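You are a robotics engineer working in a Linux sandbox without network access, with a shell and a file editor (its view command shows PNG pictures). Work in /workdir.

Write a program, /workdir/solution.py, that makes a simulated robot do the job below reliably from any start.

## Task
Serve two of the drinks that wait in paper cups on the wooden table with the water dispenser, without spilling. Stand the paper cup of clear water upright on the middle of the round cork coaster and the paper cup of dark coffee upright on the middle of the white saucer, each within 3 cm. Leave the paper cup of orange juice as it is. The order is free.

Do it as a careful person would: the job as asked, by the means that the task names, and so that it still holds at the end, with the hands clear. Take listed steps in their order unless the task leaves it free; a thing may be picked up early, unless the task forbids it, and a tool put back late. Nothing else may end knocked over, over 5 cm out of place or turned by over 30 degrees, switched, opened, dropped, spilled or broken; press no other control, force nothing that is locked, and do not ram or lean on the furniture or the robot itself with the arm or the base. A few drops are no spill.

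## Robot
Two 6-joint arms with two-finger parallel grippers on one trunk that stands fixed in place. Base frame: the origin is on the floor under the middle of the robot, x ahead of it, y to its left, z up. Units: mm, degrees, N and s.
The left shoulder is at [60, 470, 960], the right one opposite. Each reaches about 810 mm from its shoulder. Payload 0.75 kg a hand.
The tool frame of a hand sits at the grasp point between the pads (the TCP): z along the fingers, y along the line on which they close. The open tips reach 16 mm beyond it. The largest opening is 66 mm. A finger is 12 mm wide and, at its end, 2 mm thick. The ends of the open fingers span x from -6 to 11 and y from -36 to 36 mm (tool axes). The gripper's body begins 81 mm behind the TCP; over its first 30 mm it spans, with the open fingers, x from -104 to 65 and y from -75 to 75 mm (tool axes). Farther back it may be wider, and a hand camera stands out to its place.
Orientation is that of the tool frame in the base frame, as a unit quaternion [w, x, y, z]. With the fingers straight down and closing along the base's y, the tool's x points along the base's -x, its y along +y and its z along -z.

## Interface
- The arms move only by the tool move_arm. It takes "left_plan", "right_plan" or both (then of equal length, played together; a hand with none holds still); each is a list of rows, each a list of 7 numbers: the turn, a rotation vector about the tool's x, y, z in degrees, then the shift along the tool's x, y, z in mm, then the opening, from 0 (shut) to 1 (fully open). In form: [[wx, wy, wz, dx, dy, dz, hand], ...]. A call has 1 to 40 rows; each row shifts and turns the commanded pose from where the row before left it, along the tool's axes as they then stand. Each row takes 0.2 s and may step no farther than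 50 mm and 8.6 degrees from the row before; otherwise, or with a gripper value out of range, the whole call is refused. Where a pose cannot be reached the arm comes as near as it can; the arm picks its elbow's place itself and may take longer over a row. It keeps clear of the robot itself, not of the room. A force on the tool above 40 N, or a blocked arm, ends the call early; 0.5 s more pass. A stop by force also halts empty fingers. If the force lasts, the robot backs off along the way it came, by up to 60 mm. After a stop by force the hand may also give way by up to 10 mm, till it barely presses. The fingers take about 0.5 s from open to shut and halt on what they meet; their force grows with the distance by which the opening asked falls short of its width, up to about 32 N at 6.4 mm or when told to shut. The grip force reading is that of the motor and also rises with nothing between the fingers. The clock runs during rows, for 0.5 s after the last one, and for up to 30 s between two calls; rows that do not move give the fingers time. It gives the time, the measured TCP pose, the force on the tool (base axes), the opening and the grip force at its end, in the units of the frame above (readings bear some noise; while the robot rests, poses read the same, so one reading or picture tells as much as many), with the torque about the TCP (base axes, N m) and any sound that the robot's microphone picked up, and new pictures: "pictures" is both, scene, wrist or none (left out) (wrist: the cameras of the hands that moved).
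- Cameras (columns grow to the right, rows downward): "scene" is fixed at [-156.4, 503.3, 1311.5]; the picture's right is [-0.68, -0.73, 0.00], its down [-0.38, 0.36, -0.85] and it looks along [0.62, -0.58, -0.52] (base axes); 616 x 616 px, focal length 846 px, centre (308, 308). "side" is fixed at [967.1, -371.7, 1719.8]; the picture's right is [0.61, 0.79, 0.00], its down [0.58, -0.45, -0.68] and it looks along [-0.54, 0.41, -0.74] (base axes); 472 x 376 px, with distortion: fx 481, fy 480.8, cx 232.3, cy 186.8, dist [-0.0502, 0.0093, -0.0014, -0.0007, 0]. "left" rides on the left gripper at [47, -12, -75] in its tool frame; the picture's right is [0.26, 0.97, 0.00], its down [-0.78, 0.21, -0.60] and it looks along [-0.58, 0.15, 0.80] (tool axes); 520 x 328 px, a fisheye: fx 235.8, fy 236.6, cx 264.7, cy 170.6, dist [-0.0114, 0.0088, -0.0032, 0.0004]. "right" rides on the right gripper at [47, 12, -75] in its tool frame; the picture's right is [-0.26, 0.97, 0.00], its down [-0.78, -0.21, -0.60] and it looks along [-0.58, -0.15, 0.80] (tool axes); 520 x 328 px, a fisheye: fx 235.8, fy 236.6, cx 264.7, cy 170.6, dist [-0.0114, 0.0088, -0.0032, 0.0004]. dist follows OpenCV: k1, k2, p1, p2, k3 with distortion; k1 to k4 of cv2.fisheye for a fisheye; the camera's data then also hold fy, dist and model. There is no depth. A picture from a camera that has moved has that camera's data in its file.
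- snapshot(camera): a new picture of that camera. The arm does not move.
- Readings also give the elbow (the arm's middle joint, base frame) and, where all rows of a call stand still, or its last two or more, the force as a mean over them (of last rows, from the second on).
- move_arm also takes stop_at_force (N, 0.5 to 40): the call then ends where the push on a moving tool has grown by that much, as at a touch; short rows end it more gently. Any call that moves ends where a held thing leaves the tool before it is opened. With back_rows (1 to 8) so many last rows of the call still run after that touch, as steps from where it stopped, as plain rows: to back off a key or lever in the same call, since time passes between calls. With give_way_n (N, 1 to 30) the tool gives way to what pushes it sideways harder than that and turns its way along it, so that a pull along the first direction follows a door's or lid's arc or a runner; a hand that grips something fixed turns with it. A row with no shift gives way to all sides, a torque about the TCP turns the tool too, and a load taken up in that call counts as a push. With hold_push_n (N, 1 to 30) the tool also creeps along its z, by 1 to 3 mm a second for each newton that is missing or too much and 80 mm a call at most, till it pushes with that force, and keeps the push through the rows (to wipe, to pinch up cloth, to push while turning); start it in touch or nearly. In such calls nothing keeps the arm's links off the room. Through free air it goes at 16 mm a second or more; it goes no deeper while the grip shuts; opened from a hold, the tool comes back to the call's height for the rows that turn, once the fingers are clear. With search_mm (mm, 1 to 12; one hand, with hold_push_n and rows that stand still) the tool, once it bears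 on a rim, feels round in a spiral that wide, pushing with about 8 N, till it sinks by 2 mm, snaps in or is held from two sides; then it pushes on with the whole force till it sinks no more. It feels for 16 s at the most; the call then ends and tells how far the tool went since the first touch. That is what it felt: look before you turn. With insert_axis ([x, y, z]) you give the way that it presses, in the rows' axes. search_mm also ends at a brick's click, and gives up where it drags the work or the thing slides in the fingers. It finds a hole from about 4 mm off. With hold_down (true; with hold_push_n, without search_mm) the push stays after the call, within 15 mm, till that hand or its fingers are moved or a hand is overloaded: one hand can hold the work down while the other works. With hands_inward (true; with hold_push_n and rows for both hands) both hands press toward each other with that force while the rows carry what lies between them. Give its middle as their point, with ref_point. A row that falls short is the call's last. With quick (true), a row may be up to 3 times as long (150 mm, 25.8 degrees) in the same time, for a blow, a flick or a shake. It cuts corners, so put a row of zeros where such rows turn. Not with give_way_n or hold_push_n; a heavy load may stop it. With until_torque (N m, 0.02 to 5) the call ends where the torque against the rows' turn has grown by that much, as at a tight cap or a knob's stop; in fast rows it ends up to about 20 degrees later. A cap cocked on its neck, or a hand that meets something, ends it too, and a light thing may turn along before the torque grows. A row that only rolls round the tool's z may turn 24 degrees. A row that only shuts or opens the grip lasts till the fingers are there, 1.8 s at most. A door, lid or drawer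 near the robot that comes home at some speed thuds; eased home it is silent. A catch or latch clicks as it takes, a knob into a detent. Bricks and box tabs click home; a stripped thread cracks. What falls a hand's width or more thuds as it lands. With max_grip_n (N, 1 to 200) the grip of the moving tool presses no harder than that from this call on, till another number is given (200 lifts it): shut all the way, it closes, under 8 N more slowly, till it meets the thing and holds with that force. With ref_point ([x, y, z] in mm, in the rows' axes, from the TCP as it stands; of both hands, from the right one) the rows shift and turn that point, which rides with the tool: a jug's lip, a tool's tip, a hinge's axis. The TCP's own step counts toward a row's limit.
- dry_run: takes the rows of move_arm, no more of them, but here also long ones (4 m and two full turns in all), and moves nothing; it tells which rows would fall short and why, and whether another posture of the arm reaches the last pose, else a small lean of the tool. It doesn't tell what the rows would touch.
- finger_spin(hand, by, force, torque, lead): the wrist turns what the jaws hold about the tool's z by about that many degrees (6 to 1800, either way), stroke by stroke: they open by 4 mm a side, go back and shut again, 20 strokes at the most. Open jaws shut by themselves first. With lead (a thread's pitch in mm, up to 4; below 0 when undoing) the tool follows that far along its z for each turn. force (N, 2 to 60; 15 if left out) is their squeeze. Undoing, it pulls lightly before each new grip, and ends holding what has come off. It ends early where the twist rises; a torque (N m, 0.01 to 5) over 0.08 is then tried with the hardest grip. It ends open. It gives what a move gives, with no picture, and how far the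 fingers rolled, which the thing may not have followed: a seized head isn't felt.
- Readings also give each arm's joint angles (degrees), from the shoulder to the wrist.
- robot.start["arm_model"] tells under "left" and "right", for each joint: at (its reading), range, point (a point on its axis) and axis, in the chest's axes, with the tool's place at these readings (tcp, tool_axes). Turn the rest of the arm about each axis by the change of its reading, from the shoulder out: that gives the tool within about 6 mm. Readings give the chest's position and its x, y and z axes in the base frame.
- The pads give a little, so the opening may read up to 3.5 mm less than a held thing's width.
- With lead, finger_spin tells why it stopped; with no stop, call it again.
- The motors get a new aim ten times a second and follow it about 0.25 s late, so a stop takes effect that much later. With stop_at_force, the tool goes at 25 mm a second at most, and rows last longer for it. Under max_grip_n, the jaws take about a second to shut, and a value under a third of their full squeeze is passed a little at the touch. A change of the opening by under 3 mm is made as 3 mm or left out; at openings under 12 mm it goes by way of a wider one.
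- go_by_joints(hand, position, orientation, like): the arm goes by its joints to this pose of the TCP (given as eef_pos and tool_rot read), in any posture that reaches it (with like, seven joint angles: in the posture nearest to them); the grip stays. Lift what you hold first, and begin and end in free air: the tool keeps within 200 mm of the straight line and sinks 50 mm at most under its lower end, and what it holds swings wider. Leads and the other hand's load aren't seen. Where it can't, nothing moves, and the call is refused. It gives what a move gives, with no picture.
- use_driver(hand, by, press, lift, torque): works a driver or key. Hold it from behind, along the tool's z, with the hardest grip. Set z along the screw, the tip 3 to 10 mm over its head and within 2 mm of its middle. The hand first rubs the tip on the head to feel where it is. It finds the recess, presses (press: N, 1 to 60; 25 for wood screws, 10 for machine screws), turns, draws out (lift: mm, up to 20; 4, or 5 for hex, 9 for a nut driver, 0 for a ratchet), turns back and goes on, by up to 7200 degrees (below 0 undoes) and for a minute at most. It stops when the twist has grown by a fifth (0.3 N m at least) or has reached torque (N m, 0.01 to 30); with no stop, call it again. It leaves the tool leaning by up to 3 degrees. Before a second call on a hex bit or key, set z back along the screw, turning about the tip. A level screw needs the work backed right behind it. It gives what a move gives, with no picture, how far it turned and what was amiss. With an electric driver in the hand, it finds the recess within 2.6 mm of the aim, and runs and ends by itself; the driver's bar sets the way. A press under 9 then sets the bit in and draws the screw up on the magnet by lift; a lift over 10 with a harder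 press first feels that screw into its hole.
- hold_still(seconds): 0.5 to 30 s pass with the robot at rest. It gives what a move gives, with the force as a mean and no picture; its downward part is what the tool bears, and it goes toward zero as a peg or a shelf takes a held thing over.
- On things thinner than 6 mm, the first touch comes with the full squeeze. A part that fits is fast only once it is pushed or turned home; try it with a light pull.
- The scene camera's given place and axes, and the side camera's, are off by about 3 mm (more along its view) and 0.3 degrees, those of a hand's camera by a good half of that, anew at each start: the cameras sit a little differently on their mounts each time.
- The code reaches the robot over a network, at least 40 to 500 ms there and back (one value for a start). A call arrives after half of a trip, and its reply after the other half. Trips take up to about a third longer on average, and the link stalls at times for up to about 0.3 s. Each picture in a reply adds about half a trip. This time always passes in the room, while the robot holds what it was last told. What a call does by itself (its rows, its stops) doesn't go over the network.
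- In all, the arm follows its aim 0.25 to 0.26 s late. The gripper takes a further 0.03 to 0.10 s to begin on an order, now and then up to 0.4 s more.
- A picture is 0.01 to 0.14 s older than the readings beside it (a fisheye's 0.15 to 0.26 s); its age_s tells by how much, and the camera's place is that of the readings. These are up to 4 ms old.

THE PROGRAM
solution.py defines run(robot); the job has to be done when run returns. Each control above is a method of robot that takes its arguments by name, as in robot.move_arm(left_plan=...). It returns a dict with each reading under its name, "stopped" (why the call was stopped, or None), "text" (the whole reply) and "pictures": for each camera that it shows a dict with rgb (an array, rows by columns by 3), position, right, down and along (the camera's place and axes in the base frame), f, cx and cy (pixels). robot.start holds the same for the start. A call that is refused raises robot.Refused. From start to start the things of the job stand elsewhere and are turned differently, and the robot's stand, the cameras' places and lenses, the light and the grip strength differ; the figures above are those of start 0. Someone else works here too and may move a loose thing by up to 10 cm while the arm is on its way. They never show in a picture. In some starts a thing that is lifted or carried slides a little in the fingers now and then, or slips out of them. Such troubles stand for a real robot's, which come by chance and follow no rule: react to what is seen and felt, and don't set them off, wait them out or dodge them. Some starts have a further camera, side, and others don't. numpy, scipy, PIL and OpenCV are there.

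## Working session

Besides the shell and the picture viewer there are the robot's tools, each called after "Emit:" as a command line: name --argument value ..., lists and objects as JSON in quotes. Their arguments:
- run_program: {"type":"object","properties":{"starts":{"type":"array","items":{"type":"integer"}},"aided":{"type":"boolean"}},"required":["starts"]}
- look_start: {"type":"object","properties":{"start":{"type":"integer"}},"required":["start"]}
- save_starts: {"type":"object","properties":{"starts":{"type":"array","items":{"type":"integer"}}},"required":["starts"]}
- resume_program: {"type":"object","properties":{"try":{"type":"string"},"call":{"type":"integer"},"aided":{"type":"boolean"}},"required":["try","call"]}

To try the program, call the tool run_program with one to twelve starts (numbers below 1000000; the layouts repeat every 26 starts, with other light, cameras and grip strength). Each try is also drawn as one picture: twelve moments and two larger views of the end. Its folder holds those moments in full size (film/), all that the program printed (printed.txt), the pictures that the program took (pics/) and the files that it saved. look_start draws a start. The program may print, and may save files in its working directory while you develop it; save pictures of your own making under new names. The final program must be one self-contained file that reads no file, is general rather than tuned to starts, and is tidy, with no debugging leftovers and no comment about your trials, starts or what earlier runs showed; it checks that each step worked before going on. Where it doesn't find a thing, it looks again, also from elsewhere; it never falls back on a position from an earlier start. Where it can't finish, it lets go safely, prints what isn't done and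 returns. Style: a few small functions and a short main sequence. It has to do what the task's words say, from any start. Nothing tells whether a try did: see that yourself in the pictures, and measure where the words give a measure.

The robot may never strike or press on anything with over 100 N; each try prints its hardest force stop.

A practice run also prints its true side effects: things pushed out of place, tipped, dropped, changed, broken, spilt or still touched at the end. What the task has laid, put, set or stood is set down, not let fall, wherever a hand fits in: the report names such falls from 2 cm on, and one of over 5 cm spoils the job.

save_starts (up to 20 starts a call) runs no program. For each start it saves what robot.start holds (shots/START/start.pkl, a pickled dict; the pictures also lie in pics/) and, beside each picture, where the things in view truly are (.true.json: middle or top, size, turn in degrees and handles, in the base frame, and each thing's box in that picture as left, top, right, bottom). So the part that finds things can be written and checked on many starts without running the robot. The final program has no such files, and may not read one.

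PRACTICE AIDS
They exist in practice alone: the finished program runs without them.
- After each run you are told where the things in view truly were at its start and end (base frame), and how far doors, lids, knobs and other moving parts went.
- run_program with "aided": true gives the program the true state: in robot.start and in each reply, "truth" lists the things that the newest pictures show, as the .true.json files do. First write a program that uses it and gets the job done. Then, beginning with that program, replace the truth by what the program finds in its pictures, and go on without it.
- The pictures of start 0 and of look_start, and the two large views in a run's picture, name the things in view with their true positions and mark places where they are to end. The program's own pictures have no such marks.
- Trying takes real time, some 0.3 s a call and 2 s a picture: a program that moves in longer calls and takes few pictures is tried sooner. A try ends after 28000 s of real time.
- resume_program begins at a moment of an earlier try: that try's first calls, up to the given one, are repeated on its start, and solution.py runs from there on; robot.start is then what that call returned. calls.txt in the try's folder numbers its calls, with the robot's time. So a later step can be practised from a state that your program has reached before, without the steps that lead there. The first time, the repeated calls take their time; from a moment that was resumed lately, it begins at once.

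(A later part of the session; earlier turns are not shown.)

```bash
cd /workdir; cat dev/p1_vision.py dev/p2_world.py
```

```text
"""Serve the water on the cork coaster and the coffee on the saucer.

A cup's rim is wider than the jaws open, so a cup is taken low on its tapered
body, from the side, with the fingers sloping down. Lengths are in mm.
"""
import heapq
import itertools
from collections import Counter, namedtuple

import cv2
import numpy as np
from scipy.spatial.transform import Rotation
from devlog import log  # DEV

UP = np.array([0.0, 0.0, 1.0])
TABLE = 750.0
FOOT_R, WALL_R, RIM_R, RIM_H = 25.0, 34.3, 35.0, 78.5     # the paper cup
TAPER = (WALL_R - FOOT_R) / RIM_H
SEAT_H = 6.0                                              # coaster's top, saucer's well
GOALS = {"coffee": "saucer", "water": "coaster"}
KINDS = {"saucer": "saucer", "coaster": "coaster", "water": "cup", "coffee": "cup", "juice": "cup"}
# Round edges: radius, height over the table, and the mix of log R, G, B that is higher inside.
EDGES = {"saucer": (75.0, 19.0, [-1.0, 0, 3.5]),
         "coaster": (50.0, SEAT_H, [10.0, -9.0, 0]),
         "cup": (36.5, RIM_H, [0, 0, 3.0])}
AREA = np.stack(np.meshgrid(np.arange(150, 860, 2.0), np.arange(-400, 640, 2.0)), -1)


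class Trouble(Exception):
    """A step did not work out."""


def unit(v):
    return v / (np.linalg.norm(v, axis=-1, keepdims=True) + 1e-9)


def dist(a, b):
    return np.linalg.norm(np.asarray(a)[..., :2] - np.asarray(b)[..., :2], axis=-1)


def at_height(xy, z):
    return np.concatenate([xy, np.full(np.shape(xy)[:-1] + (1,), z)], -1)


def circle(n):
    a = np.linspace(0, 2 * np.pi, n, endpoint=False)
    return np.stack([np.cos(a), np.sin(a), 0 * a], -1)


# ---------------------------------------------------------------- seeing

def project(cam, points):
    """Pixels of base-frame points."""
    x, y, z = ((points - cam["position"]) @ cam[k] for k in ("right", "down", "along"))
    if cam.get("model") == "fisheye":
        r = np.hypot(x, y) + 1e-9
        t = np.arctan2(r, z)
        gain = t * np.polyval([*cam["dist"][::-1], 1], t * t) / r
        a, b = x * gain, y * gain
    else:
        k1, k2, p1, p2, k3 = cam.get("dist", np.zeros(5))
        a, b = (np.clip(v / np.maximum(z, 1), -1, 1) for v in (x, y))
        r2 = a * a + b * b
        gain = np.polyval([k3, k2, k1, 1], r2)
        a, b = (a * gain + 2 * p1 * a * b + p2 * (r2 + 2 * a * a),
                b * gain + 2 * p2 * a * b + p1 * (r2 + 2 * b * b))
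    return np.stack([cam["cx"] + cam["f"] * a, cam["cy"] + cam.get("fy", cam["f"]) * b], -1)


def sampler(cam, blur=0.7):
    """A function from base-frame points to their log colours, NaN outside the picture."""
    image = np.log(cv2.GaussianBlur(cam["rgb"].astype(np.float32), (0, 0), blur) + 8)

    def colours(points):
        pixels = project(cam, points).astype(np.float32)
        return cv2.remap(image, np.atleast_3d(pixels.T).T, None, cv2.INTER_LINEAR,
                         borderValue=(np.nan,) * 3).reshape(points.shape)
    return colours


def support(contrast):
    """Mean evidence along an outline, up to 1; no single point counts for much."""
    return np.tanh(np.nan_to_num(contrast).clip(-0.2)).mean(-1)


def cup_score(cam, colours, foot, axis, reach=1.0):
    """How well cups (rows of foot and axis) match the bright rim, dark foot and two sides."""
    foot, axis = foot[:, None], axis[:, None]
    eye = cam["position"] - foot
    eye_h = (eye * axis).sum(-1, keepdims=True)
    near = unit(eye - eye_h * axis)
    pixel = reach * np.linalg.norm(eye, axis=-1, keepdims=True) / cam["f"]
    limb = np.arccos(np.clip((FOOT_R + TAPER * eye_h) / (eye * near).sum(-1, keepdims=True), -1, 1))

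    def arc(angle, radius, height):
        out = np.cos(angle) * near + np.sin(angle) * np.cross(axis, near)
        points = foot + radius * out + height * axis
        across = unit(np.cross(np.cross(axis, out), points - cam["position"]))
        return points, out, across

    half = np.where(eye_h > RIM_H + 3, np.pi, 1.3)
    points, _, across = arc(np.linspace(-1, 1, 48, endpoint=False)[:, None] * half, RIM_R, RIM_H)
    step = across * np.maximum(2.3 * reach, 2 * pixel)
    rim = colours(points) - np.maximum(colours(points + step), colours(points - step))
    points, _, across = arc(np.linspace(-0.9, 0.9, 20)[:, None] * limb, FOOT_R, 0)
    step = 1.2 * pixel * across * np.sign((across * (points - foot - 40 * axis)).sum(-1, keepdims=True))
    base = colours(points + step) - colours(points - step)
    height = np.tile(np.linspace(5, 70, 14), 2)[:, None]
    points, out, _ = arc(np.repeat([-1, 1], 14)[:, None] * limb, FOOT_R + TAPER * height, height)
    sides = colours(points + 1.2 * pixel * out) - colours(points - 1.2 * pixel * out)
    return (0.4 * support(4 * rim[..., 2]) + 0.3 * support(2 * base.mean(-1))
            + 0.3 * support(2 * np.linalg.norm(sides, axis=-1)))


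def disc_score(colours, kind, foot):
    """How well coasters or saucers (rows of foot) match their round edge."""
    radius, height, mix = EDGES[kind]
    centre = foot[:, None] + height * UP
    step = colours(centre + (radius - 3.5) * circle(60)) - colours(centre + (radius + 3.5) * circle(60))
    return support(np.minimum(step @ mix, 10 * step[..., 0 if kind == "coaster" else 2] + 1))


def climb(score, start, spread, rounds=12, n=200):
    """(score, parameters) at the maximum of score(rows of parameters), by the cross-entropy method."""
    rng = np.random.default_rng(0)
    mean, cov = np.array(start, float), np.diag(np.square(spread, dtype=float))
    for _ in range(rounds):
        tries = rng.multivariate_normal(mean, cov, n)
        best = tries[np.argsort(-score(tries))[:n // 10]]
        cov = 0.3 * cov + 0.7 * (best - mean).T @ (best - mean) / len(best)
        mean = best.mean(0)
    return float(score(mean[None])[0]), mean


def round_edges(colours, kind, count):
    """The likeliest places of such a round edge, from a top view of its plane."""
    radius, height, mix = EDGES[kind]
    view = colours(at_height(AREA, TABLE + height)) @ np.float32(mix)
    slope = np.nan_to_num(np.stack(np.gradient(cv2.GaussianBlur(view, (0, 0), 0.7))[::-1]))
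    slope /= np.linalg.norm(slope, axis=0) + 0.2
    offsets = 2 * np.mgrid[-42:43, -42:43][::-1]
    length = np.linalg.norm(offsets, axis=0) + 1e-9
    kernels = -offsets / length * np.exp(-0.5 * ((length - radius) / 1.5) ** 2)
    votes = sum(cv2.filter2D(s, -1, k) for s, k in zip(slope, kernels))
    peaks = votes == cv2.dilate(votes, np.ones((21, 21)))
    return AREA[peaks][np.argsort(-votes[peaks])[:count]]


def find(cam, kind, hints=()):
    """(score, foot) of each thing of this kind that the picture may show, best first."""
    colours = sampler(cam, 1.2 if kind == "coaster" else 0.8)
    spread = [3, 3, 3 if cam.get("model") == "fisheye" and kind == "cup" else 0.1]

    def score(feet):
        return cup_score(cam, colours, feet, UP[None]) if kind == "cup" else disc_score(colours, kind, feet)
    places = [*round_edges(colours, kind, 6 if kind == "cup" else 3), *hints]
    return sorted((climb(score, [*xy, TABLE], spread, 8, 100) for xy in places), key=lambda f: -f[0])


def drink(cam, foot):
    """What a cup holds, by the colours in its mouth against its white rim; None if unclear."""
    colours = sampler(cam)
    mouth = foot + RIM_H * UP
    rim = colours(mouth + RIM_R * circle(48))
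    if np.isnan(rim).mean() > 0.5:
        return None
    inside = colours(np.concatenate([mouth + r * circle(2 * r) for r in range(4, 31, 3)]))
    inside -= np.nanmedian(rim, axis=0)
    warmth, light = inside[:, 0] - inside[:, 2], inside.mean(1)
    if ((warmth > 0.6) & (inside[:, 0] > -0.8)).mean() > 0.1:
        return "juice"
    if ((warmth > 0.05) & (light < -0.9)).mean() > 0.035:
        return "coffee"
    return "water" if ((warmth < -0.06) & (light > -1.1)).mean() > 0.35 else None


def find_juice(cam):
    """(score, place) of the largest bright orange patch at the height of a cup's mouth."""
    red, green, blue = np.moveaxis(sampler(cam)(at_height(AREA, TABLE + RIM_H - 10)), -1, 0)
    share = cv2.GaussianBlur(np.float32((red - blue > 1.1) & (green - blue > 0.65) & (red > 4)), (0, 0), 8)
    return share.max(), AREA.reshape(-1, 2)[share.argmax()]


def grid(*ranges):
    return np.stack(np.meshgrid(*ranges), -1).reshape(-1, len(ranges))


def fit_cup(cam, foot, reach):
    """(score, foot, axis) of the cup that a close picture shows within reach of this foot."""
    middle = foot + 40 * UP
    along = unit(middle - cam["position"])
    across = unit(np.cross(along, UP))

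    def cups(rows):
        axis = unit(UP + at_height(np.radians(rows[:, 3:]), 0.0))
        return middle + rows[:, :3] @ [across, np.cross(across, along), along] - 40 * axis, axis
    rough, fine = sampler(cam, 1.6), sampler(cam)
    steps = np.arange(-reach, reach + 1, 3.0)
    rows = grid(steps, steps, np.array([-1, 0, 1]) * min(reach, 15), [0], [0])
    best = rows[cup_score(cam, rough, *cups(rows), 1.8).argmax()]
    _, best = climb(lambda r: cup_score(cam, rough, *cups(r), 1.5), best, [2, 2, 6, 4, 4], 8, 300)
    score, best = climb(lambda r: cup_score(cam, fine, *cups(r)), best, [1, 1, 2, 1.5, 1.5], 12, 300)
    feet, axes = cups(best[None])
    return score, feet[0], axes[0]


def fit_disc(cam, kind, foot, reach):
    """(score, foot) of the coaster or saucer that a close picture shows within reach of this foot."""
    colours = sampler(cam, 1.2)
    steps = np.arange(-reach, reach + 1, 3.0)
    rows = foot + grid(steps, steps, [-8, -4, 0, 4, 8])
    best = rows[disc_score(colours, kind, rows).argmax()]
    return climb(lambda r: disc_score(colours, kind, r), best, [2, 2, 2])


def slide(first, now, foot):
    """(match, mm) by which a held cup's print has slid up between two pictures of the hand."""
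    near = unit(at_height((first["position"] - foot)[:2], 0.0))
    angle, height = grid(np.linspace(-0.6, 0.6, 21), np.arange(-3, 45.0)).T[..., None]
    out = np.cos(angle) * near + np.sin(angle) * np.cross(UP, near)
    wall = foot + (FOOT_R + TAPER * height) * out + height * UP
    slides = np.arange(-25, 25, 0.25)
    before = sampler(first)(wall).mean(-1)
    after = sampler({**first, "rgb": now["rgb"]})(wall + slides[:, None, None] * UP).mean(-1)
    before, after = (unit(np.nan_to_num(v - np.nanmean(v, -1, keepdims=True))) for v in (before, after))
    match = after @ before
    return match.max(), slides[match.argmax()]
from p1_vision import *  # DEV


# ---------------------------------------------------------------- keeping track

SURE = {"saucer": 0.55, "coaster": 0.56, "cup": 0.45}      # scores that show a thing in a new place
LIKELY = 0.35                                              # and in its old place


class Table:
    """Where the things stand, in the scene camera's measure."""

    def __init__(self, robot):
        self.robot = robot
        self.fixed = [name for name in ("scene", "side") if name in robot.start["pictures"]]
        self.things, self.places, self.shifts, self.setbacks = {}, [], {}, Counter()

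    def floor(self, xy):
        """Height of what a cup stands on at this place."""
        seats = [goal for goal in GOALS.values() if goal in self.things]
        return TABLE + SEAT_H * any(dist(xy, self.things[seat]) < EDGES[seat][0] for seat in seats)

    def sightings(self, cam, shift):
        """Where a picture shows each thing; one that is known can't have gone far."""
        seen = {}
        for kind in EDGES:
            known = {name: xy - shift for name, xy in self.things.items() if KINDS[name] == kind}
            for score, foot in find(cam, kind, known.values()):
                name = next((name for name in known if dist(known[name], foot) < 25), None)
                if not name and score > SURE[kind]:
                    name = drink(cam, foot) if kind == "cup" else kind
                if name and score > LIKELY and dist(known.get(name, foot), foot) < 150:
                    if kind == "cup" and cam.get("model") != "fisheye":
                        eye = cam["position"] - foot
                        foot = foot + eye / eye[2] * (self.floor(foot[:2] + shift) - TABLE)
                    if name not in seen: log("   ", name, foot[:2], round(score, 2), end=";")  # DEV
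                    seen.setdefault(name, foot[:2])
        score, xy = find_juice(cam)
        if score > 0.18:
            if "juice" not in seen: log("    juice~", xy, round(score, 2), end=";")  # DEV
            seen.setdefault("juice", xy)
        log()  # DEV
        return seen

    def look(self, cameras, held=None):
        """Take new pictures, the earlier cameras counting first; gives the names seen."""
        fresh = {}
        for camera in cameras:
            shift = self.shifts.get(camera, np.zeros(2))
            log("  look", camera, end=":")  # DEV
            seen = self.sightings(self.robot.snapshot(camera=camera)["pictures"][camera], shift)
            seen.pop(held, None)
            common = [fresh[name] - seen[name] for name in seen if name in fresh]
            if len(common) > 1:
                shift = self.shifts[camera] = np.median(common, axis=0)
            for name, xy in seen.items():
                rivals = [fresh[other] for other in fresh if KINDS[other] == KINDS[name]]
                if all(dist(xy + shift, rival) > 60 for rival in rivals):
                    fresh.setdefault(name, xy + shift)
        self.things.update(fresh)
        self.places += fresh.values()
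        return set(fresh)

    def changed(self, held=None):
        """Whether the fixed cameras show that something has been moved."""
        before = dict(self.things)
        return any(dist(self.things[name], before[name]) > (40 if name == "juice" else 14)
                   for name in self.look(self.fixed, held) & set(before))
```

```bash
cd /workdir; cat dev/p3_plan.py dev/p4_act.py
```

```text
from p2_world import *  # DEV


# ---------------------------------------------------------------- planning

GRASP_H = 32.0                   # height of the grasp point over the cup's foot
PITCHES = (38.0, 44.0, 50.0)     # slope of the fingers; flatter clears the rim better
STANDOFF = 170.0                 # back along the fingers, where a hand is above all cups
TRUNK_X, TRUNK_Z = 170.0, 850.0  # front and top of the robot's own platform
# The open hand as spheres in the tool frame: x, y, z, radius.
HAND = np.array([[x, side * y, z, r] for side in (-1, 1) for x, y, z, r in [
    (2, 35, 8, 8), (2, 41, -15, 14), (2, 50, -40, 21), (2, 54, -62, 24), (0, 52, -92, 27),
    (0, 18, -92, 28), (50, 10, -80, 16), (0, 0, -135, 34), (0, 0, -185, 36)]], float)
Move = namedtuple("Move", "cup hand pitch to")


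def finger_axis(shoulder, points, pitch):
    """Direction of the fingers at these points; they always point away from the shoulder."""
    ahead = unit(at_height(points[..., :2] - shoulder, 0.0))
    return np.cos(np.radians(pitch)) * ahead - np.sin(np.radians(pitch)) * UP


def gaps(shoulder, pitch, path, cups):
    """Least gap along paths of the grasp point (..., steps, 3): to the cups, to the trunk."""
    z = finger_axis(shoulder, path, pitch)
    y = unit(np.cross(UP, z))
    balls = path[..., None, :] + HAND[:, :3] @ np.stack([np.cross(y, z), y, z], -2)

    def gap(beside, top):
        over = (balls[..., 2] - top).clip(0)
        return (np.where(over > 0, np.hypot(beside.clip(0), over), beside) - HAND[:, 3]).min((-1, -2))
    to_cups = np.full(path.shape[:-2], np.inf)
    for cup in cups:
        to_cups = np.minimum(to_cups, gap(dist(balls, cup) - 37, TABLE + 86))
    return to_cups, gap(balls[..., 0] - TRUNK_X, TRUNK_Z)


def other_cups(things, cup):
    return [xy for name, xy in things.items() if name != cup and KINDS[name] == "cup"]


def access_cost(things, cup, shoulder, pitch, spots):
    """Cost of bringing the hand to a cup on each spot and away again; inf where it can't."""
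    grasp = at_height(spots, TABLE + GRASP_H)[:, None]
    path = grasp - np.linspace(0, STANDOFF, 9)[:, None] * finger_axis(shoulder, grasp, pitch)
    to_cups, to_trunk = gaps(shoulder, pitch, path, other_cups(things, cup))
    slack = 748 - 1.7 * (pitch - PITCHES[0]) - dist(spots, shoulder)
    cost = ((30 - to_cups).clip(0) / 18) ** 2 + ((20 - to_trunk).clip(0) / 20) ** 2 + ((50 - slack).clip(0) / 35) ** 2
    return np.where((to_cups > 2) & (to_trunk > 0) & (slack > 0), cost, np.inf)


def carry_gap(things, cup, shoulder, pitch, spots):
    """Least gap to the other cups on a low, straight carry to each spot."""
    line = things[cup] + np.linspace(0, 1, 14)[:, None] * (spots[:, None] - things[cup])
    others = other_cups(things, cup)
    to_cups, _ = gaps(shoulder, pitch, at_height(line, TABLE + GRASP_H + 15), others)
    return np.min([to_cups] + [dist(line, xy).min(-1) - 74 for xy in others], axis=0)


def free_spots(things, cup, places):
    """Bare places for a cup to wait, between places where things were seen to stand."""
    hull = cv2.convexHull(np.float32(0.92 * np.array(places) + 0.08 * np.mean(places, axis=0)))
    spots = np.array([xy for xy in AREA[::10, ::10].reshape(-1, 2)
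                      if cv2.pointPolygonTest(hull, xy.tolist(), False) >= 0]).reshape(-1, 2)
    for name, xy in things.items():
        if name != cup:
            spots = spots[dist(spots, xy) > {"saucer": 125, "coaster": 92, "juice": 125}.get(name, 105)]
    return spots


def unserved(things):
    return [cup for cup, goal in GOALS.items() if dist(things[cup], things[goal]) > 18]


def options(table, things, shoulders, held):
    """(cost, move) of the moves that can be made now; with held, only those of that cup and grasp."""
    for cup in [held.cup] if held else GOALS:
        nudges = np.concatenate([np.zeros((1, 2)), 6 * circle(8)[:, :2], 12 * circle(8)[:, :2]])
        spots = np.concatenate([things[GOALS[cup]] + nudges, free_spots(things, cup, table.places)])
        base = 1 + dist(spots, things[cup]) / 1000
        base[:len(nudges)] += dist(nudges, [0, 0]) / 10
        best = {}
        for hand, pitch in [(held.hand, held.pitch)] if held else itertools.product(shoulders, PITCHES):
            args = things, cup, shoulders[hand], pitch
            cost = base + access_cost(*args, spots) + (pitch - PITCHES[0]) / 20 + table.setbacks[cup, hand, pitch]
            cost += 0 if held else access_cost(*args, things[cup][None])
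            cost += 2 * np.clip((22 - carry_gap(*args, spots)) / 14, 0, 1)
            for i in [cost[:len(nudges)].argmin(), *range(len(nudges), len(spots))]:
                key = max(i, len(nudges) - 1)
                if cost[i] < best.get(key, [np.inf])[0]:
                    best[key] = cost[i], Move(cup, hand, pitch, spots[i])
        yield from best.values()


def plan(table, shoulders, held=None):
    """The cheapest list of moves that serves both cups (A*), or None."""
    count = itertools.count()
    queue = [(0, next(count), 0, table.things, [])]
    for _ in range(400):
        if not queue:
            break
        _, _, spent, state, moves = heapq.heappop(queue)
        if not unserved(state) and (moves or not held):
            return moves
        for cost, move in options(table, state, shoulders, None if moves else held):
            after = {**state, move.cup: move.to}
            guess = spent + cost + 1.6 * len(unserved(after))
            heapq.heappush(queue, (guess, next(count), spent + cost, after, moves + [move]))
    return None
from p3_plan import *  # DEV


# ---------------------------------------------------------------- moving

FAST, SLOW, GENTLE = 45.0, 14.0, 8.0      # mm a row: in free air, near things, with a drink
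OVERHEAD = 950.0                          # a height at which a hand passes over everything
PARK = (10, 370)                          # degrees inward and mm from the shoulder
LOOKOUTS = ((30, 450), (50, 520))
GRIP_N = 6.0
CLEAR = 14.0                              # of a carried cup over what it passes


class Hand:
    """One arm. Its fingers point away from the shoulder, which keeps the wrist from flipping."""

    def __init__(self, robot, name):
        self.robot, self.name, self.grip, self.pitch = robot, name, 1.0, 90.0
        self.shoulder = np.add(robot.start["arm_model"][name]["point"][1], robot.start["chest position"])[:2]
        self.leans = []                   # the true vertical as its camera saw it, in the facing frame
        self.read(robot.start, True)

    def read(self, reply, aim_too):
        self.at, self.opening = np.array(reply[self.name + "_eef_pos"]), reply[self.name + "_opening"]
        if aim_too:
            self.aim, self.turn = self.at, Rotation.from_quat(np.roll(reply[self.name + "_tool_rot"], -1))

    def facing(self, point):
        x, y = point[:2] - self.shoulder
        return Rotation.from_rotvec(np.arctan2(y, x) * UP)

    def levelling(self):
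        """The turn from the hand's read attitude to its true one, in the facing frame."""
        return Rotation.from_rotvec(np.cross(np.median(self.leans or [UP], axis=0), UP))

    def attitude(self):
        """The attitude, in the facing frame, that truly gives the fingers their slope and level pads."""
        roll, tip, _ = self.levelling().as_rotvec(degrees=True)
        roll /= np.cos(np.radians(self.pitch))
        return Rotation.from_euler("YZ", [90 + self.pitch - tip, -roll], degrees=True)

    def rows(self, aim, attitude, speed, rest):
        """Rows that take the commanded pose there on a straight line, easing in and out."""
        first, start = self.facing(self.aim).inv() * self.turn, self.aim
        swing = (first.inv() * attitude).as_rotvec()
        angle = np.linalg.norm(swing) + (self.facing(aim) * self.facing(start).inv()).magnitude()
        count = min(int(1.6 * max(np.linalg.norm(aim - start) / speed, np.degrees(angle) / 6)) + 2, 40 - rest)
        rows = []
        for share in [*(1 - np.cos(np.linspace(0, np.pi, count + 1)[1:])) / 2] + [1] * rest:
            point = start + share * (aim - start)
            turn = self.facing(point) * first * Rotation.from_rotvec(share * swing)
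            step = (self.turn.inv() * turn).as_rotvec(degrees=True), self.turn.inv().apply(point - self.aim)
            rows.append([*np.concatenate(step).tolist(), self.grip])
            self.aim, self.turn = point, turn
        return rows

    def move(self, aim, speed=SLOW, rest=1, **options):
        """Command this place; a call that falls short is taken up again from where it ended."""
        for _ in range(3):
            plan_rows = {self.name + "_plan": self.rows(aim, self.attitude(), speed, rest)}
            reply = self.robot.move_arm(**plan_rows, **options)
            short = "short by" in reply["text"]
            self.read(reply, short or reply["stopped"])
            if reply["stopped"]:
                raise Trouble(f"the {self.name} arm was {reply['stopped']}")
            if not short:
                return

    def steer(self, target, speed=SLOW):
        """Move by what the readings lack, since the soft joints trail their command."""
        self.move(self.aim + target - self.at, speed)

    def hover(self, inward, radius):
        """Wait high over the table, fingers down."""
        heading = np.radians(inward) * -np.sign(self.shoulder[1])
        aim = at_height(self.shoulder + radius * np.array([np.cos(heading), np.sin(heading)]), OVERHEAD + 30)
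        if np.linalg.norm(aim - self.aim) < 1:
            return
        self.leans, self.pitch = [], 80.0
        turn = self.facing(aim) * self.attitude()
        try:
            reply = self.robot.go_by_joints(hand=self.name, position=aim.tolist(), like=[0, 0, 0, 100, 0, 65, 0],
                                            orientation=np.roll(turn.as_quat(), 1).tolist())
        except self.robot.Refused:
            return self.move(aim, FAST)
        self.aim, self.turn = aim, turn
        self.read(reply, reply["stopped"])

    def view(self):
        """A picture of the hand's camera, its pose turned level about the grasp point."""
        cam = self.robot.snapshot(camera=self.name)["pictures"][self.name]
        level = self.facing(self.at) * self.levelling() * self.facing(self.at).inv()
        return {**cam, **{axis: level.apply(cam[axis]) for axis in ("right", "down", "along")},
                "position": self.at + level.apply(cam["position"] - self.at)}

    def sight_cup(self, foot, reach, level=True):
        """The foot of the cup ahead, in the hand's own measure; its axis tells the true vertical."""
        score, foot, axis = fit_cup(self.view(), foot, reach)
        if score < (0.45 if reach > 10 else 0.3):
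            log("  cup fit", score)  # DEV
            raise Trouble("the cup is not where it was")
        unlevel = (self.facing(self.at) * self.levelling()).inv()
        middle = unlevel.apply(foot + 40 * axis - self.at)
        self.leans += [unlevel.apply(axis)] * level
        log("  cup fit %.2f" % score, "foot-tcp", self.levelling().apply(middle) - 40 * UP, "lean", np.degrees(unlevel.apply(axis)[:2]))  # DEV
        return self.at + (self.facing(self.at) * self.levelling()).apply(middle) - 40 * UP


class Hold:
    """A cup in a hand, watched for sliding."""

    def __init__(self, hand, foot, place):
        self.hand, self.first, self.first_foot, self.slid = hand, hand.view(), foot, 0.0
        inward = hand.facing(hand.at).inv()
        self.below, self.error = inward.apply(foot - hand.at), inward.apply(foot - place)

    def foot(self):
        """The cup's foot, in the hand's own measure."""
        return self.hand.at + self.hand.facing(self.hand.at).apply(self.below) + self.slid * UP

    def own(self, place):
        """A place of the table in the hand's own measure."""
        return place + self.hand.facing(place).apply(self.error)

    def place(self):
        """The place of the table that the cup is at."""
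        return self.foot() - self.hand.facing(self.hand.at).apply(self.error)

    def check(self):
        """A new picture, if it shows the cup still in the fingers."""
        cam = self.hand.view()
        match, self.slid = slide(self.first, cam, self.first_foot)
        log("  hold match %.2f slid %.2f" % (match, self.slid), "open", self.hand.opening, "place", self.place())  # DEV
        if self.hand.opening < 25:
            raise Trouble("the cup slipped out of the fingers")
        return cam

    def bring(self, foot):
        self.hand.steer(self.hand.at + foot - self.foot(), GENTLE)
        return self.check()

    def rise(self, height):
        """Lift the cup till its foot is about this high over the table."""
        for _ in range(5):
            lack = TABLE + height - self.place()[2]
            if lack < 3:
                return
            self.bring(self.foot() + lack * UP)
        raise Trouble("the cup does not rise")


# ---------------------------------------------------------------- the job

def survey(table, hands):
    """Clear the view and find everything, from elsewhere if need be; gives what stays unseen."""
    for hand in hands.values():
        hand.hover(*PARK)
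    wanted = {*GOALS, *GOALS.values()} if table.things else set(KINDS)
    wanted -= table.look(table.fixed)
    for hand in hands.values():
        for lookout in (PARK, *LOOKOUTS):
            if wanted:
                hand.hover(*lookout)
                wanted -= table.look([*table.fixed, hand.name])
        hand.hover(*PARK)
    return wanted - {"juice"}


def pick(hand, table, move):
    """Slide the open fingers round the cup, steering by the hand's camera, and close them gently."""
    xy = table.things[move.cup]
    place = foot = at_height(xy, table.floor(xy))
    hand.pitch = move.pitch

    def station(back):
        axis = finger_axis(hand.shoulder, foot, hand.pitch)
        return foot + GRASP_H * UP - 4 * unit(axis * [1, 1, 0]) - back * axis
    hand.move(at_height(station(STANDOFF)[:2], OVERHEAD), FAST)
    hand.move(station(STANDOFF))
    for back, reach in ((120, 48), (80, 15), (45, 9), (22, 6), (0, 6)):
        if back in (120, 45) and table.changed():
            raise Trouble("something has been moved")
        foot = hand.sight_cup(foot, reach)
        for _ in range(3 if back < 45 else 0):
            aside = hand.facing(hand.at).inv().apply(foot - hand.at)[1]
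            if abs(aside) > 1.5:
                hand.steer(hand.at + hand.facing(hand.at).apply([0, aside, 0]))
        hand.steer(station(back))
    foot = hand.sight_cup(foot, 6, False)
    if np.linalg.norm(station(0) - hand.at) > 11:
        raise Trouble("the fingers did not get round the cup")
    hand.grip = 0.0
    hand.move(hand.aim, rest=18, max_grip_n=GRIP_N)
    if not 25 < hand.opening < 62:
        raise Trouble("the fingers did not get hold of the cup")
    return Hold(hand, foot, place)


def carry_height(things, move, shoulder, end):
    """How high the cup's foot has to be on its way to this place."""
    if carry_gap(things, move.cup, shoulder, move.pitch, end[None])[0] < 8:
        return RIM_H + 2 * SEAT_H + CLEAR
    over_saucer = dist(np.linspace(things[move.cup], end), things["saucer"]).min() < 125
    return CLEAR + (EDGES["saucer"][1] if over_saucer else SEAT_H)


def carry(hold, table, move, shoulders):
    """Carry the cup low and in short legs, minding moved things; gives the move as it ended."""
    for _ in range(12):
        here = hold.place()[:2]
        left = dist(here, move.to)
        if left < 12:
            return move
        end = here + (move.to - here) / np.ceil(left / 110)
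        hold.rise(carry_height(table.things, move, hold.hand.shoulder, end))
        hold.bring(at_height(hold.own(at_height(end, TABLE))[:2], hold.foot()[2]))
        table.things[move.cup] = hold.place()[:2]
        if table.changed(move.cup):
            move = (plan(table, shoulders, move) or [move])[0]
            log("  replan", move)  # DEV
    raise Trouble("the cup does not get there")


def centre(hold, table, move):
    """Bring the cup over its coaster or saucer as the hand's camera sees that."""
    goal = GOALS[move.cup]
    guess = hold.own(at_height(table.things[goal], TABLE))
    score, seen = fit_disc(hold.check(), goal, guess, 36)
    log("  disc %.2f" % score, "seen-guess", hold.hand.facing(guess).inv().apply(seen - guess), "seen-foot", (seen - hold.foot()), "guess-foot", (guess - hold.foot()))  # DEV
    if score > 0.25:
        hold.error = hold.error + hold.hand.facing(guess).inv().apply(seen - guess)
        hold.bring(at_height(hold.own(at_height(move.to, TABLE))[:2], hold.foot()[2]))


def set_down(hold, table):
    """Lower the cup till it is seen to stand: its print then slides up in the fingers."""
    xy, floor, hanging = hold.foot()[:2], table.floor(hold.place()), []
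    for _ in range(20):
        gap = hold.place()[2] - floor
        if hold.slid > min(hanging[-3:], default=np.inf) + 1.2 and gap < 14 or gap < -15:
            return
        hanging.append(hold.slid)
        hold.bring(at_height(xy, hold.foot()[2] - np.clip(0.6 * (gap - 4), 3, 40)))
    raise Trouble("the cup does not come down")


def withdraw(hand):
    """Open the fingers and draw them back the way they point, then up."""
    if hand.grip < 1:
        hand.grip = 1.0
        hand.move(hand.aim, rest=3)
    height = hand.at[2] - TABLE - GRASP_H
    back = max(0.0, STANDOFF - height / np.sin(np.radians(hand.pitch)))
    hand.move(hand.aim + 10 * UP)
    hand.move(hand.aim - back * finger_axis(hand.shoulder, hand.aim, hand.pitch))
    hand.move(at_height(hand.aim[:2], OVERHEAD), FAST)


def shift_cup(hand, table, move, shoulders):
    """One planned move: pick the cup up, carry it and stand it down."""
    hold = pick(hand, table, move)
    move = carry(hold, table, move, shoulders)
    if dist(move.to, table.things[GOALS[move.cup]]) < 20:
        centre(hold, table, move)
    set_down(hold, table)
    table.things[move.cup] = hold.place()[:2]


def run(robot):
    hands = {name: Hand(robot, name) for name in ("left", "right")}
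    shoulders = {name: hand.shoulder for name, hand in hands.items()}
    table = Table(robot)
    for attempts_left in range(10, -1, -1):
        unseen = survey(table, hands)
        moves = None if unseen else plan(table, shoulders)
        log("PLAN", moves, "unseen", unseen)  # DEV
        if not moves or not attempts_left:
            break
        move = moves[0]
        try:
            shift_cup(hands[move.hand], table, move, shoulders)
        except Trouble as trouble:
            print(f"Moving the {move.cup}: {trouble}.")
            table.setbacks[move[:3]] += 0.25
        withdraw(hands[move.hand])
    if unseen:
        print("Not done: can't find the", " or the ".join(sorted(unseen)))
    else:
        for cup in GOALS:
            print(f"The {cup} is{' not' * (cup in unserved(table.things))} on the {GOALS[cup]}.")
```

```bash
cd /workdir; cat dev/devlog.py dev/digest.py dev/t_touch.py dev/t_plan.py dev/t_juice.py dev/common.py; ls runs | tr '\n' ' '
```

```text
import numpy as np, pickle, time
np.set_printoptions(suppress=True, precision=1, linewidth=200)
OUT=[None]
def log(*a,**k):
    if OUT[0] is None: OUT[0]=open('log.txt','w')
    print(*a,**k,file=OUT[0],flush=True)
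class Spy:
    """Wraps the robot: logs calls and true state; strips the truth from what the program gets."""
    def __init__(s,robot):
        s.robot=robot; s.start={k:v for k,v in robot.start.items() if k!='truth'}; s.Refused=robot.Refused; s.calls=[('start',{},robot.start)]; s.last={}
        s.truth(robot.start)
    def truth(s,r):
        o=[]
        for t in r.get('truth') or []:
            if 'centre' not in t or 'size' not in t: continue
            v=(tuple(t['centre']),t.get('tilt'))
            if v not in s.last.setdefault(t['name'],[]):
                s.last[t['name']].append(v); o.append('%s %s tilt %s'%(t['name'],list(t['centre']),t.get('tilt')))
        if o: log('        TRUE',' | '.join(o))
    def __getattr__(s,name):
        def call(**k):
            r=getattr(s.robot,name)(**k); s.calls.append((name,k,r)); n=len(s.calls)-1
            if name in('move_arm','go_by_joints'):
                h=k.get('hand') or ('left' if 'left_plan' in k else 'right'); rows=np.array(k.get(h+'_plan',np.zeros((0,7))))
                extra=[l for l in r['text'].split('\n') if 'short' in l or 'heard' in l or 'sound' in l or 'microphone' in l]
                log('#%d t%.1f'%(n,r['time']),h[0].upper(),len(rows),'rows d',rows[:,3:6].sum(0),'at',np.array(r[h+'_eef_pos']),'open',r[h+'_opening'],r[h+'_finger_force'],'F',np.array(r[h+'_contact_force']),'j456',np.array(r[h+'_joint angles'])[4:],r['stopped'] or '',extra or '')
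            elif name=='snapshot': log('#%d'%n,end='')
            s.truth(r)
            return {k:v for k,v in r.items() if k!='truth'}
        return call
    def save(s): pickle.dump(s.calls,open('log.pkl','wb'))
import sys,re,glob,numpy as np
for d in sys.argv[1:]:
    L=open(d+'/log.txt').read().split('\n'); print('==',d,open(d+'/printed.txt').read().strip().replace('\n',' | ')[-400:])
    fits=[];holds=[];tilts=[]
    def flush():
        if fits or holds: print('     fits',fits,'match min',min([h[0] for h in holds],default=None),'slid',[h[1] for i,h in enumerate(holds) if i==0 or h[1]!=holds[i-1][1]],'open',sorted({round(h[2]) for h in holds}),'tilt',max(tilts,default=None))
        fits.clear();holds.clear();tilts.clear()
    for l in L:
        l=re.sub(' +',' ',l)
        if l.startswith('PLAN') or 'replan' in l:
            flush(); print('  ',re.sub(r"Move\(cup=|hand=|pitch=|to=array|'|\.0\b|[()]",'',l)[:200])
        m=re.search(r'cup fit ([\d.-]+)',l)
        if m: fits.append(round(float(m[1]),2))
        m=re.search(r'hold match ([\d.-]+) slid ([\d.-]+) open ([\d.]+)',l)
        if m: holds.append(tuple(map(float,m.groups())))
        tilts+= [int(t) for t in re.findall(r'paper cup \[[^\]]*\] tilt (\d+)',l)]
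        if l.startswith(' disc'): print('    ',l)
        m=re.match(r'#\d+ t.*j456 \[[^\]]*\] (.+)',l)
        if m and m[1].strip(): print('     !',l[:14],m[1][:230])
    flush()
import sys,re
for d in sys.argv[1:]:
    seq=[];z=None;op=66
    for l in open(d+'/log.txt'):
        l=re.sub(' +',' ',l)
        m=re.search(r'open ([\d.]+) [\d.]+ F',l)
        if m:
            if float(m[1])>60 and op<60: print(d[-9:],' '.join('%s/%s/%s'%s for s in seq[-6:])); seq=[]
            op=float(m[1])
        m=re.search(r'TRUE.*paper cup \[[^,]*,[^,]*, ([\d.]+)\]',l)
        if m: z=int(float(m[1]))-790
        m=re.search(r'slid ([\d.-]+) open [\d.]+ place \[ ?[\d.-]+ [\d.-]+ ([\d.]+) ?\]',l)
        if m: seq.append((z,round(float(m[2])-750),float(m[1])))
from p3_plan import *
from t_juice import world
import time,sys
np.set_printoptions(suppress=True,precision=0,linewidth=170)
SH={'left':np.array([60,470.]),'right':np.array([60,-470.])}
class T:
    def __init__(s,w,extra=()): s.things=w; s.places=list(w.values())+list(extra); s.setbacks=Counter()
def show(w,P):
    o=[]; w=dict(w)
    for m in P or []:
        a=(w,m.cup,SH[m.hand],m.pitch); off=dist(m.to,w[GOALS[m.cup]])
        o.append('%s/%s/%d %s r%d>%d c%.1f,%.1f g%d'%(m.cup[0],m.hand[0].upper(),m.pitch,'goal+%d'%off if off<20 else m.to,dist(w[m.cup],SH[m.hand]),dist(m.to,SH[m.hand]),access_cost(*a,w[m.cup][None])[0],access_cost(*a,m.to[None])[0],carry_gap(*a,m.to[None])[0]))
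        w[m.cup]=m.to
    return ' | '.join(o)
if __name__=='__main__':
    for n in range(26):
        w=world(n); t=time.time(); P=plan(T(w),SH)
        if not P or len(P)!=2 or n==6: print(n,'%.1fs'%(time.time()-t),show(w,P))
from p4_act import *
import pickle,glob,re
from common import load,truth
def world(n):
    T=[t for t in truth(n) if 'size' in t and 'centre' in t]
    cups=sorted([t for t in T if t['name']=='paper cup'],key=lambda t:t['centre'][1])
    w={nm:np.array(t['centre'][:2]) for nm,t in zip(['water','coffee','juice'],cups)}
    w.update({t['name']:np.array(t['centre'][:2]) for t in T if t['name']!='paper cup'}); 
    if n%26==22: w['juice']=np.array([657.,401])
    return w
def orange(cam):
    r,g,b=np.moveaxis(sampler(cam)(at_height(AREA,TABLE+RIM_H-10)),-1,0)
    share=cv2.GaussianBlur(np.float32((r-b>1.1)&(g-b>0.65)&(r>4)),(0,0),8)
    return share.max(),AREA.reshape(-1,2)[share.argmax()]
if __name__=='__main__':
    res=[]
    for n in list(range(26))+list(range(100,120)):
        s=load(n); w=world(n)
        for cn,cam in s['pictures'].items():
            sc,xy=orange(cam); res.append((cn,n,round(float(sc),2),int(dist(xy,w['juice']))))
    for cn in('scene','side','left','right'):
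        r=[x for x in res if x[0]==cn]
        print(cn,'true',sorted([(x[2],x[3]) for x in r if x[3]<60 and x[2]>0]),'\n   false',sorted([(x[2],x[1]) for x in r if x[3]>=60])[-4:])
    ims=[]
    for d in sorted(glob.glob('../runs/009_*')):
        n=int(d.split('start')[1]); w=world(n%26)
        for i,(nm,k,r) in enumerate(pickle.load(open(d+'/log.pkl','rb'))[:17]):
            if k.get('camera')=='left' and (i==7 or n in(32,37)):
                cam=r['pictures']['left']; sc,xy=orange(cam); print(n,i,sc,xy-w['juice']); ims.append(cam['rgb'][:,:,::-1])
    ims=ims[:9]
    while len(ims)%3: ims.append(0*ims[0])
    cv2.imwrite('../view/m.png',np.vstack([np.hstack(ims[i:i+3]) for i in range(0,len(ims),3)]))
import pickle, json, numpy as np, cv2, glob, os
def load(n):
    return pickle.load(open(f'/workdir/shots/{n}/start.pkl','rb'))
def truth(n):
    return json.load(open(f'/workdir/shots/{n}/pics/000_scene.true.json'))['things']
def project(cam, P):
    P=np.asarray(P,float)-cam['position']
    x,y,z=P@cam['right'],P@cam['down'],P@cam['along']
    m=cam.get('model')
    if m=='fisheye':
        r=np.hypot(x,y)+1e-9; t=np.arctan2(r,z); k=cam['dist']
        d=t*(1+k[0]*t**2+k[1]*t**4+k[2]*t**6+k[3]*t**8)/r
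        a,b=x*d,y*d
    else:
        a,b=x/z,y/z
        if m=='radial':
            k1,k2,p1,p2,k3=cam['dist']; r2=a*a+b*b; g=1+k1*r2+k2*r2**2+k3*r2**3
            a,b=a*g+2*p1*a*b+p2*(r2+2*a*a), b*g+p1*(r2+2*b*b)+2*p2*a*b
    return np.stack([cam['cx']+cam['f']*a, cam['cy']+cam.get('fy',cam['f'])*b],-1)
def ring(c,r,z,n=60):
    a=np.linspace(0,2*np.pi,n,endpoint=False)
    return np.stack([c[0]+r*np.cos(a),c[1]+r*np.sin(a),np.full(n,z)],-1)
from scipy.spatial.transform import Rotation as Rot
def pose(r,h):
    w,x,y,z=r[h+'_tool_rot']
    return np.array(r[h+'_eef_pos'],float), Rot.from_quat([x,y,z,w])
def unproject(cam,uv):
    uv=np.atleast_2d(np.asarray(uv,float))
    a=(uv[:,0]-cam['cx'])/cam['f']; b=(uv[:,1]-cam['cy'])/cam.get('fy',cam['f'])
    d=np.hypot(a,b); t=d.copy(); k=cam['dist']
    for _ in range(8): t=d/(1+k[0]*t**2+k[1]*t**4+k[2]*t**6+k[3]*t**8)
    return (np.sin(t)*a/d)[:,None]*cam['right']+(np.sin(t)*b/d)[:,None]*cam['down']+np.cos(t)[:,None]*cam['along']
def bright(rgb,g=0.55):
    return (255*(rgb[:,:,::-1]/255.)**g).astype(np.uint8)
003_start0 004_start0 005_start0 007_start1 007_start21 007_start3 007_start4 008_start1 009_start26 009_start30 009_start32 009_start36 009_start37 009_start38 010_start37 011_start32 011_start39 011_start40 011_start41 011_start42 011_start43 011_start44 011_start45 011_start46 011_start47 011_start48 011_start49 
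```

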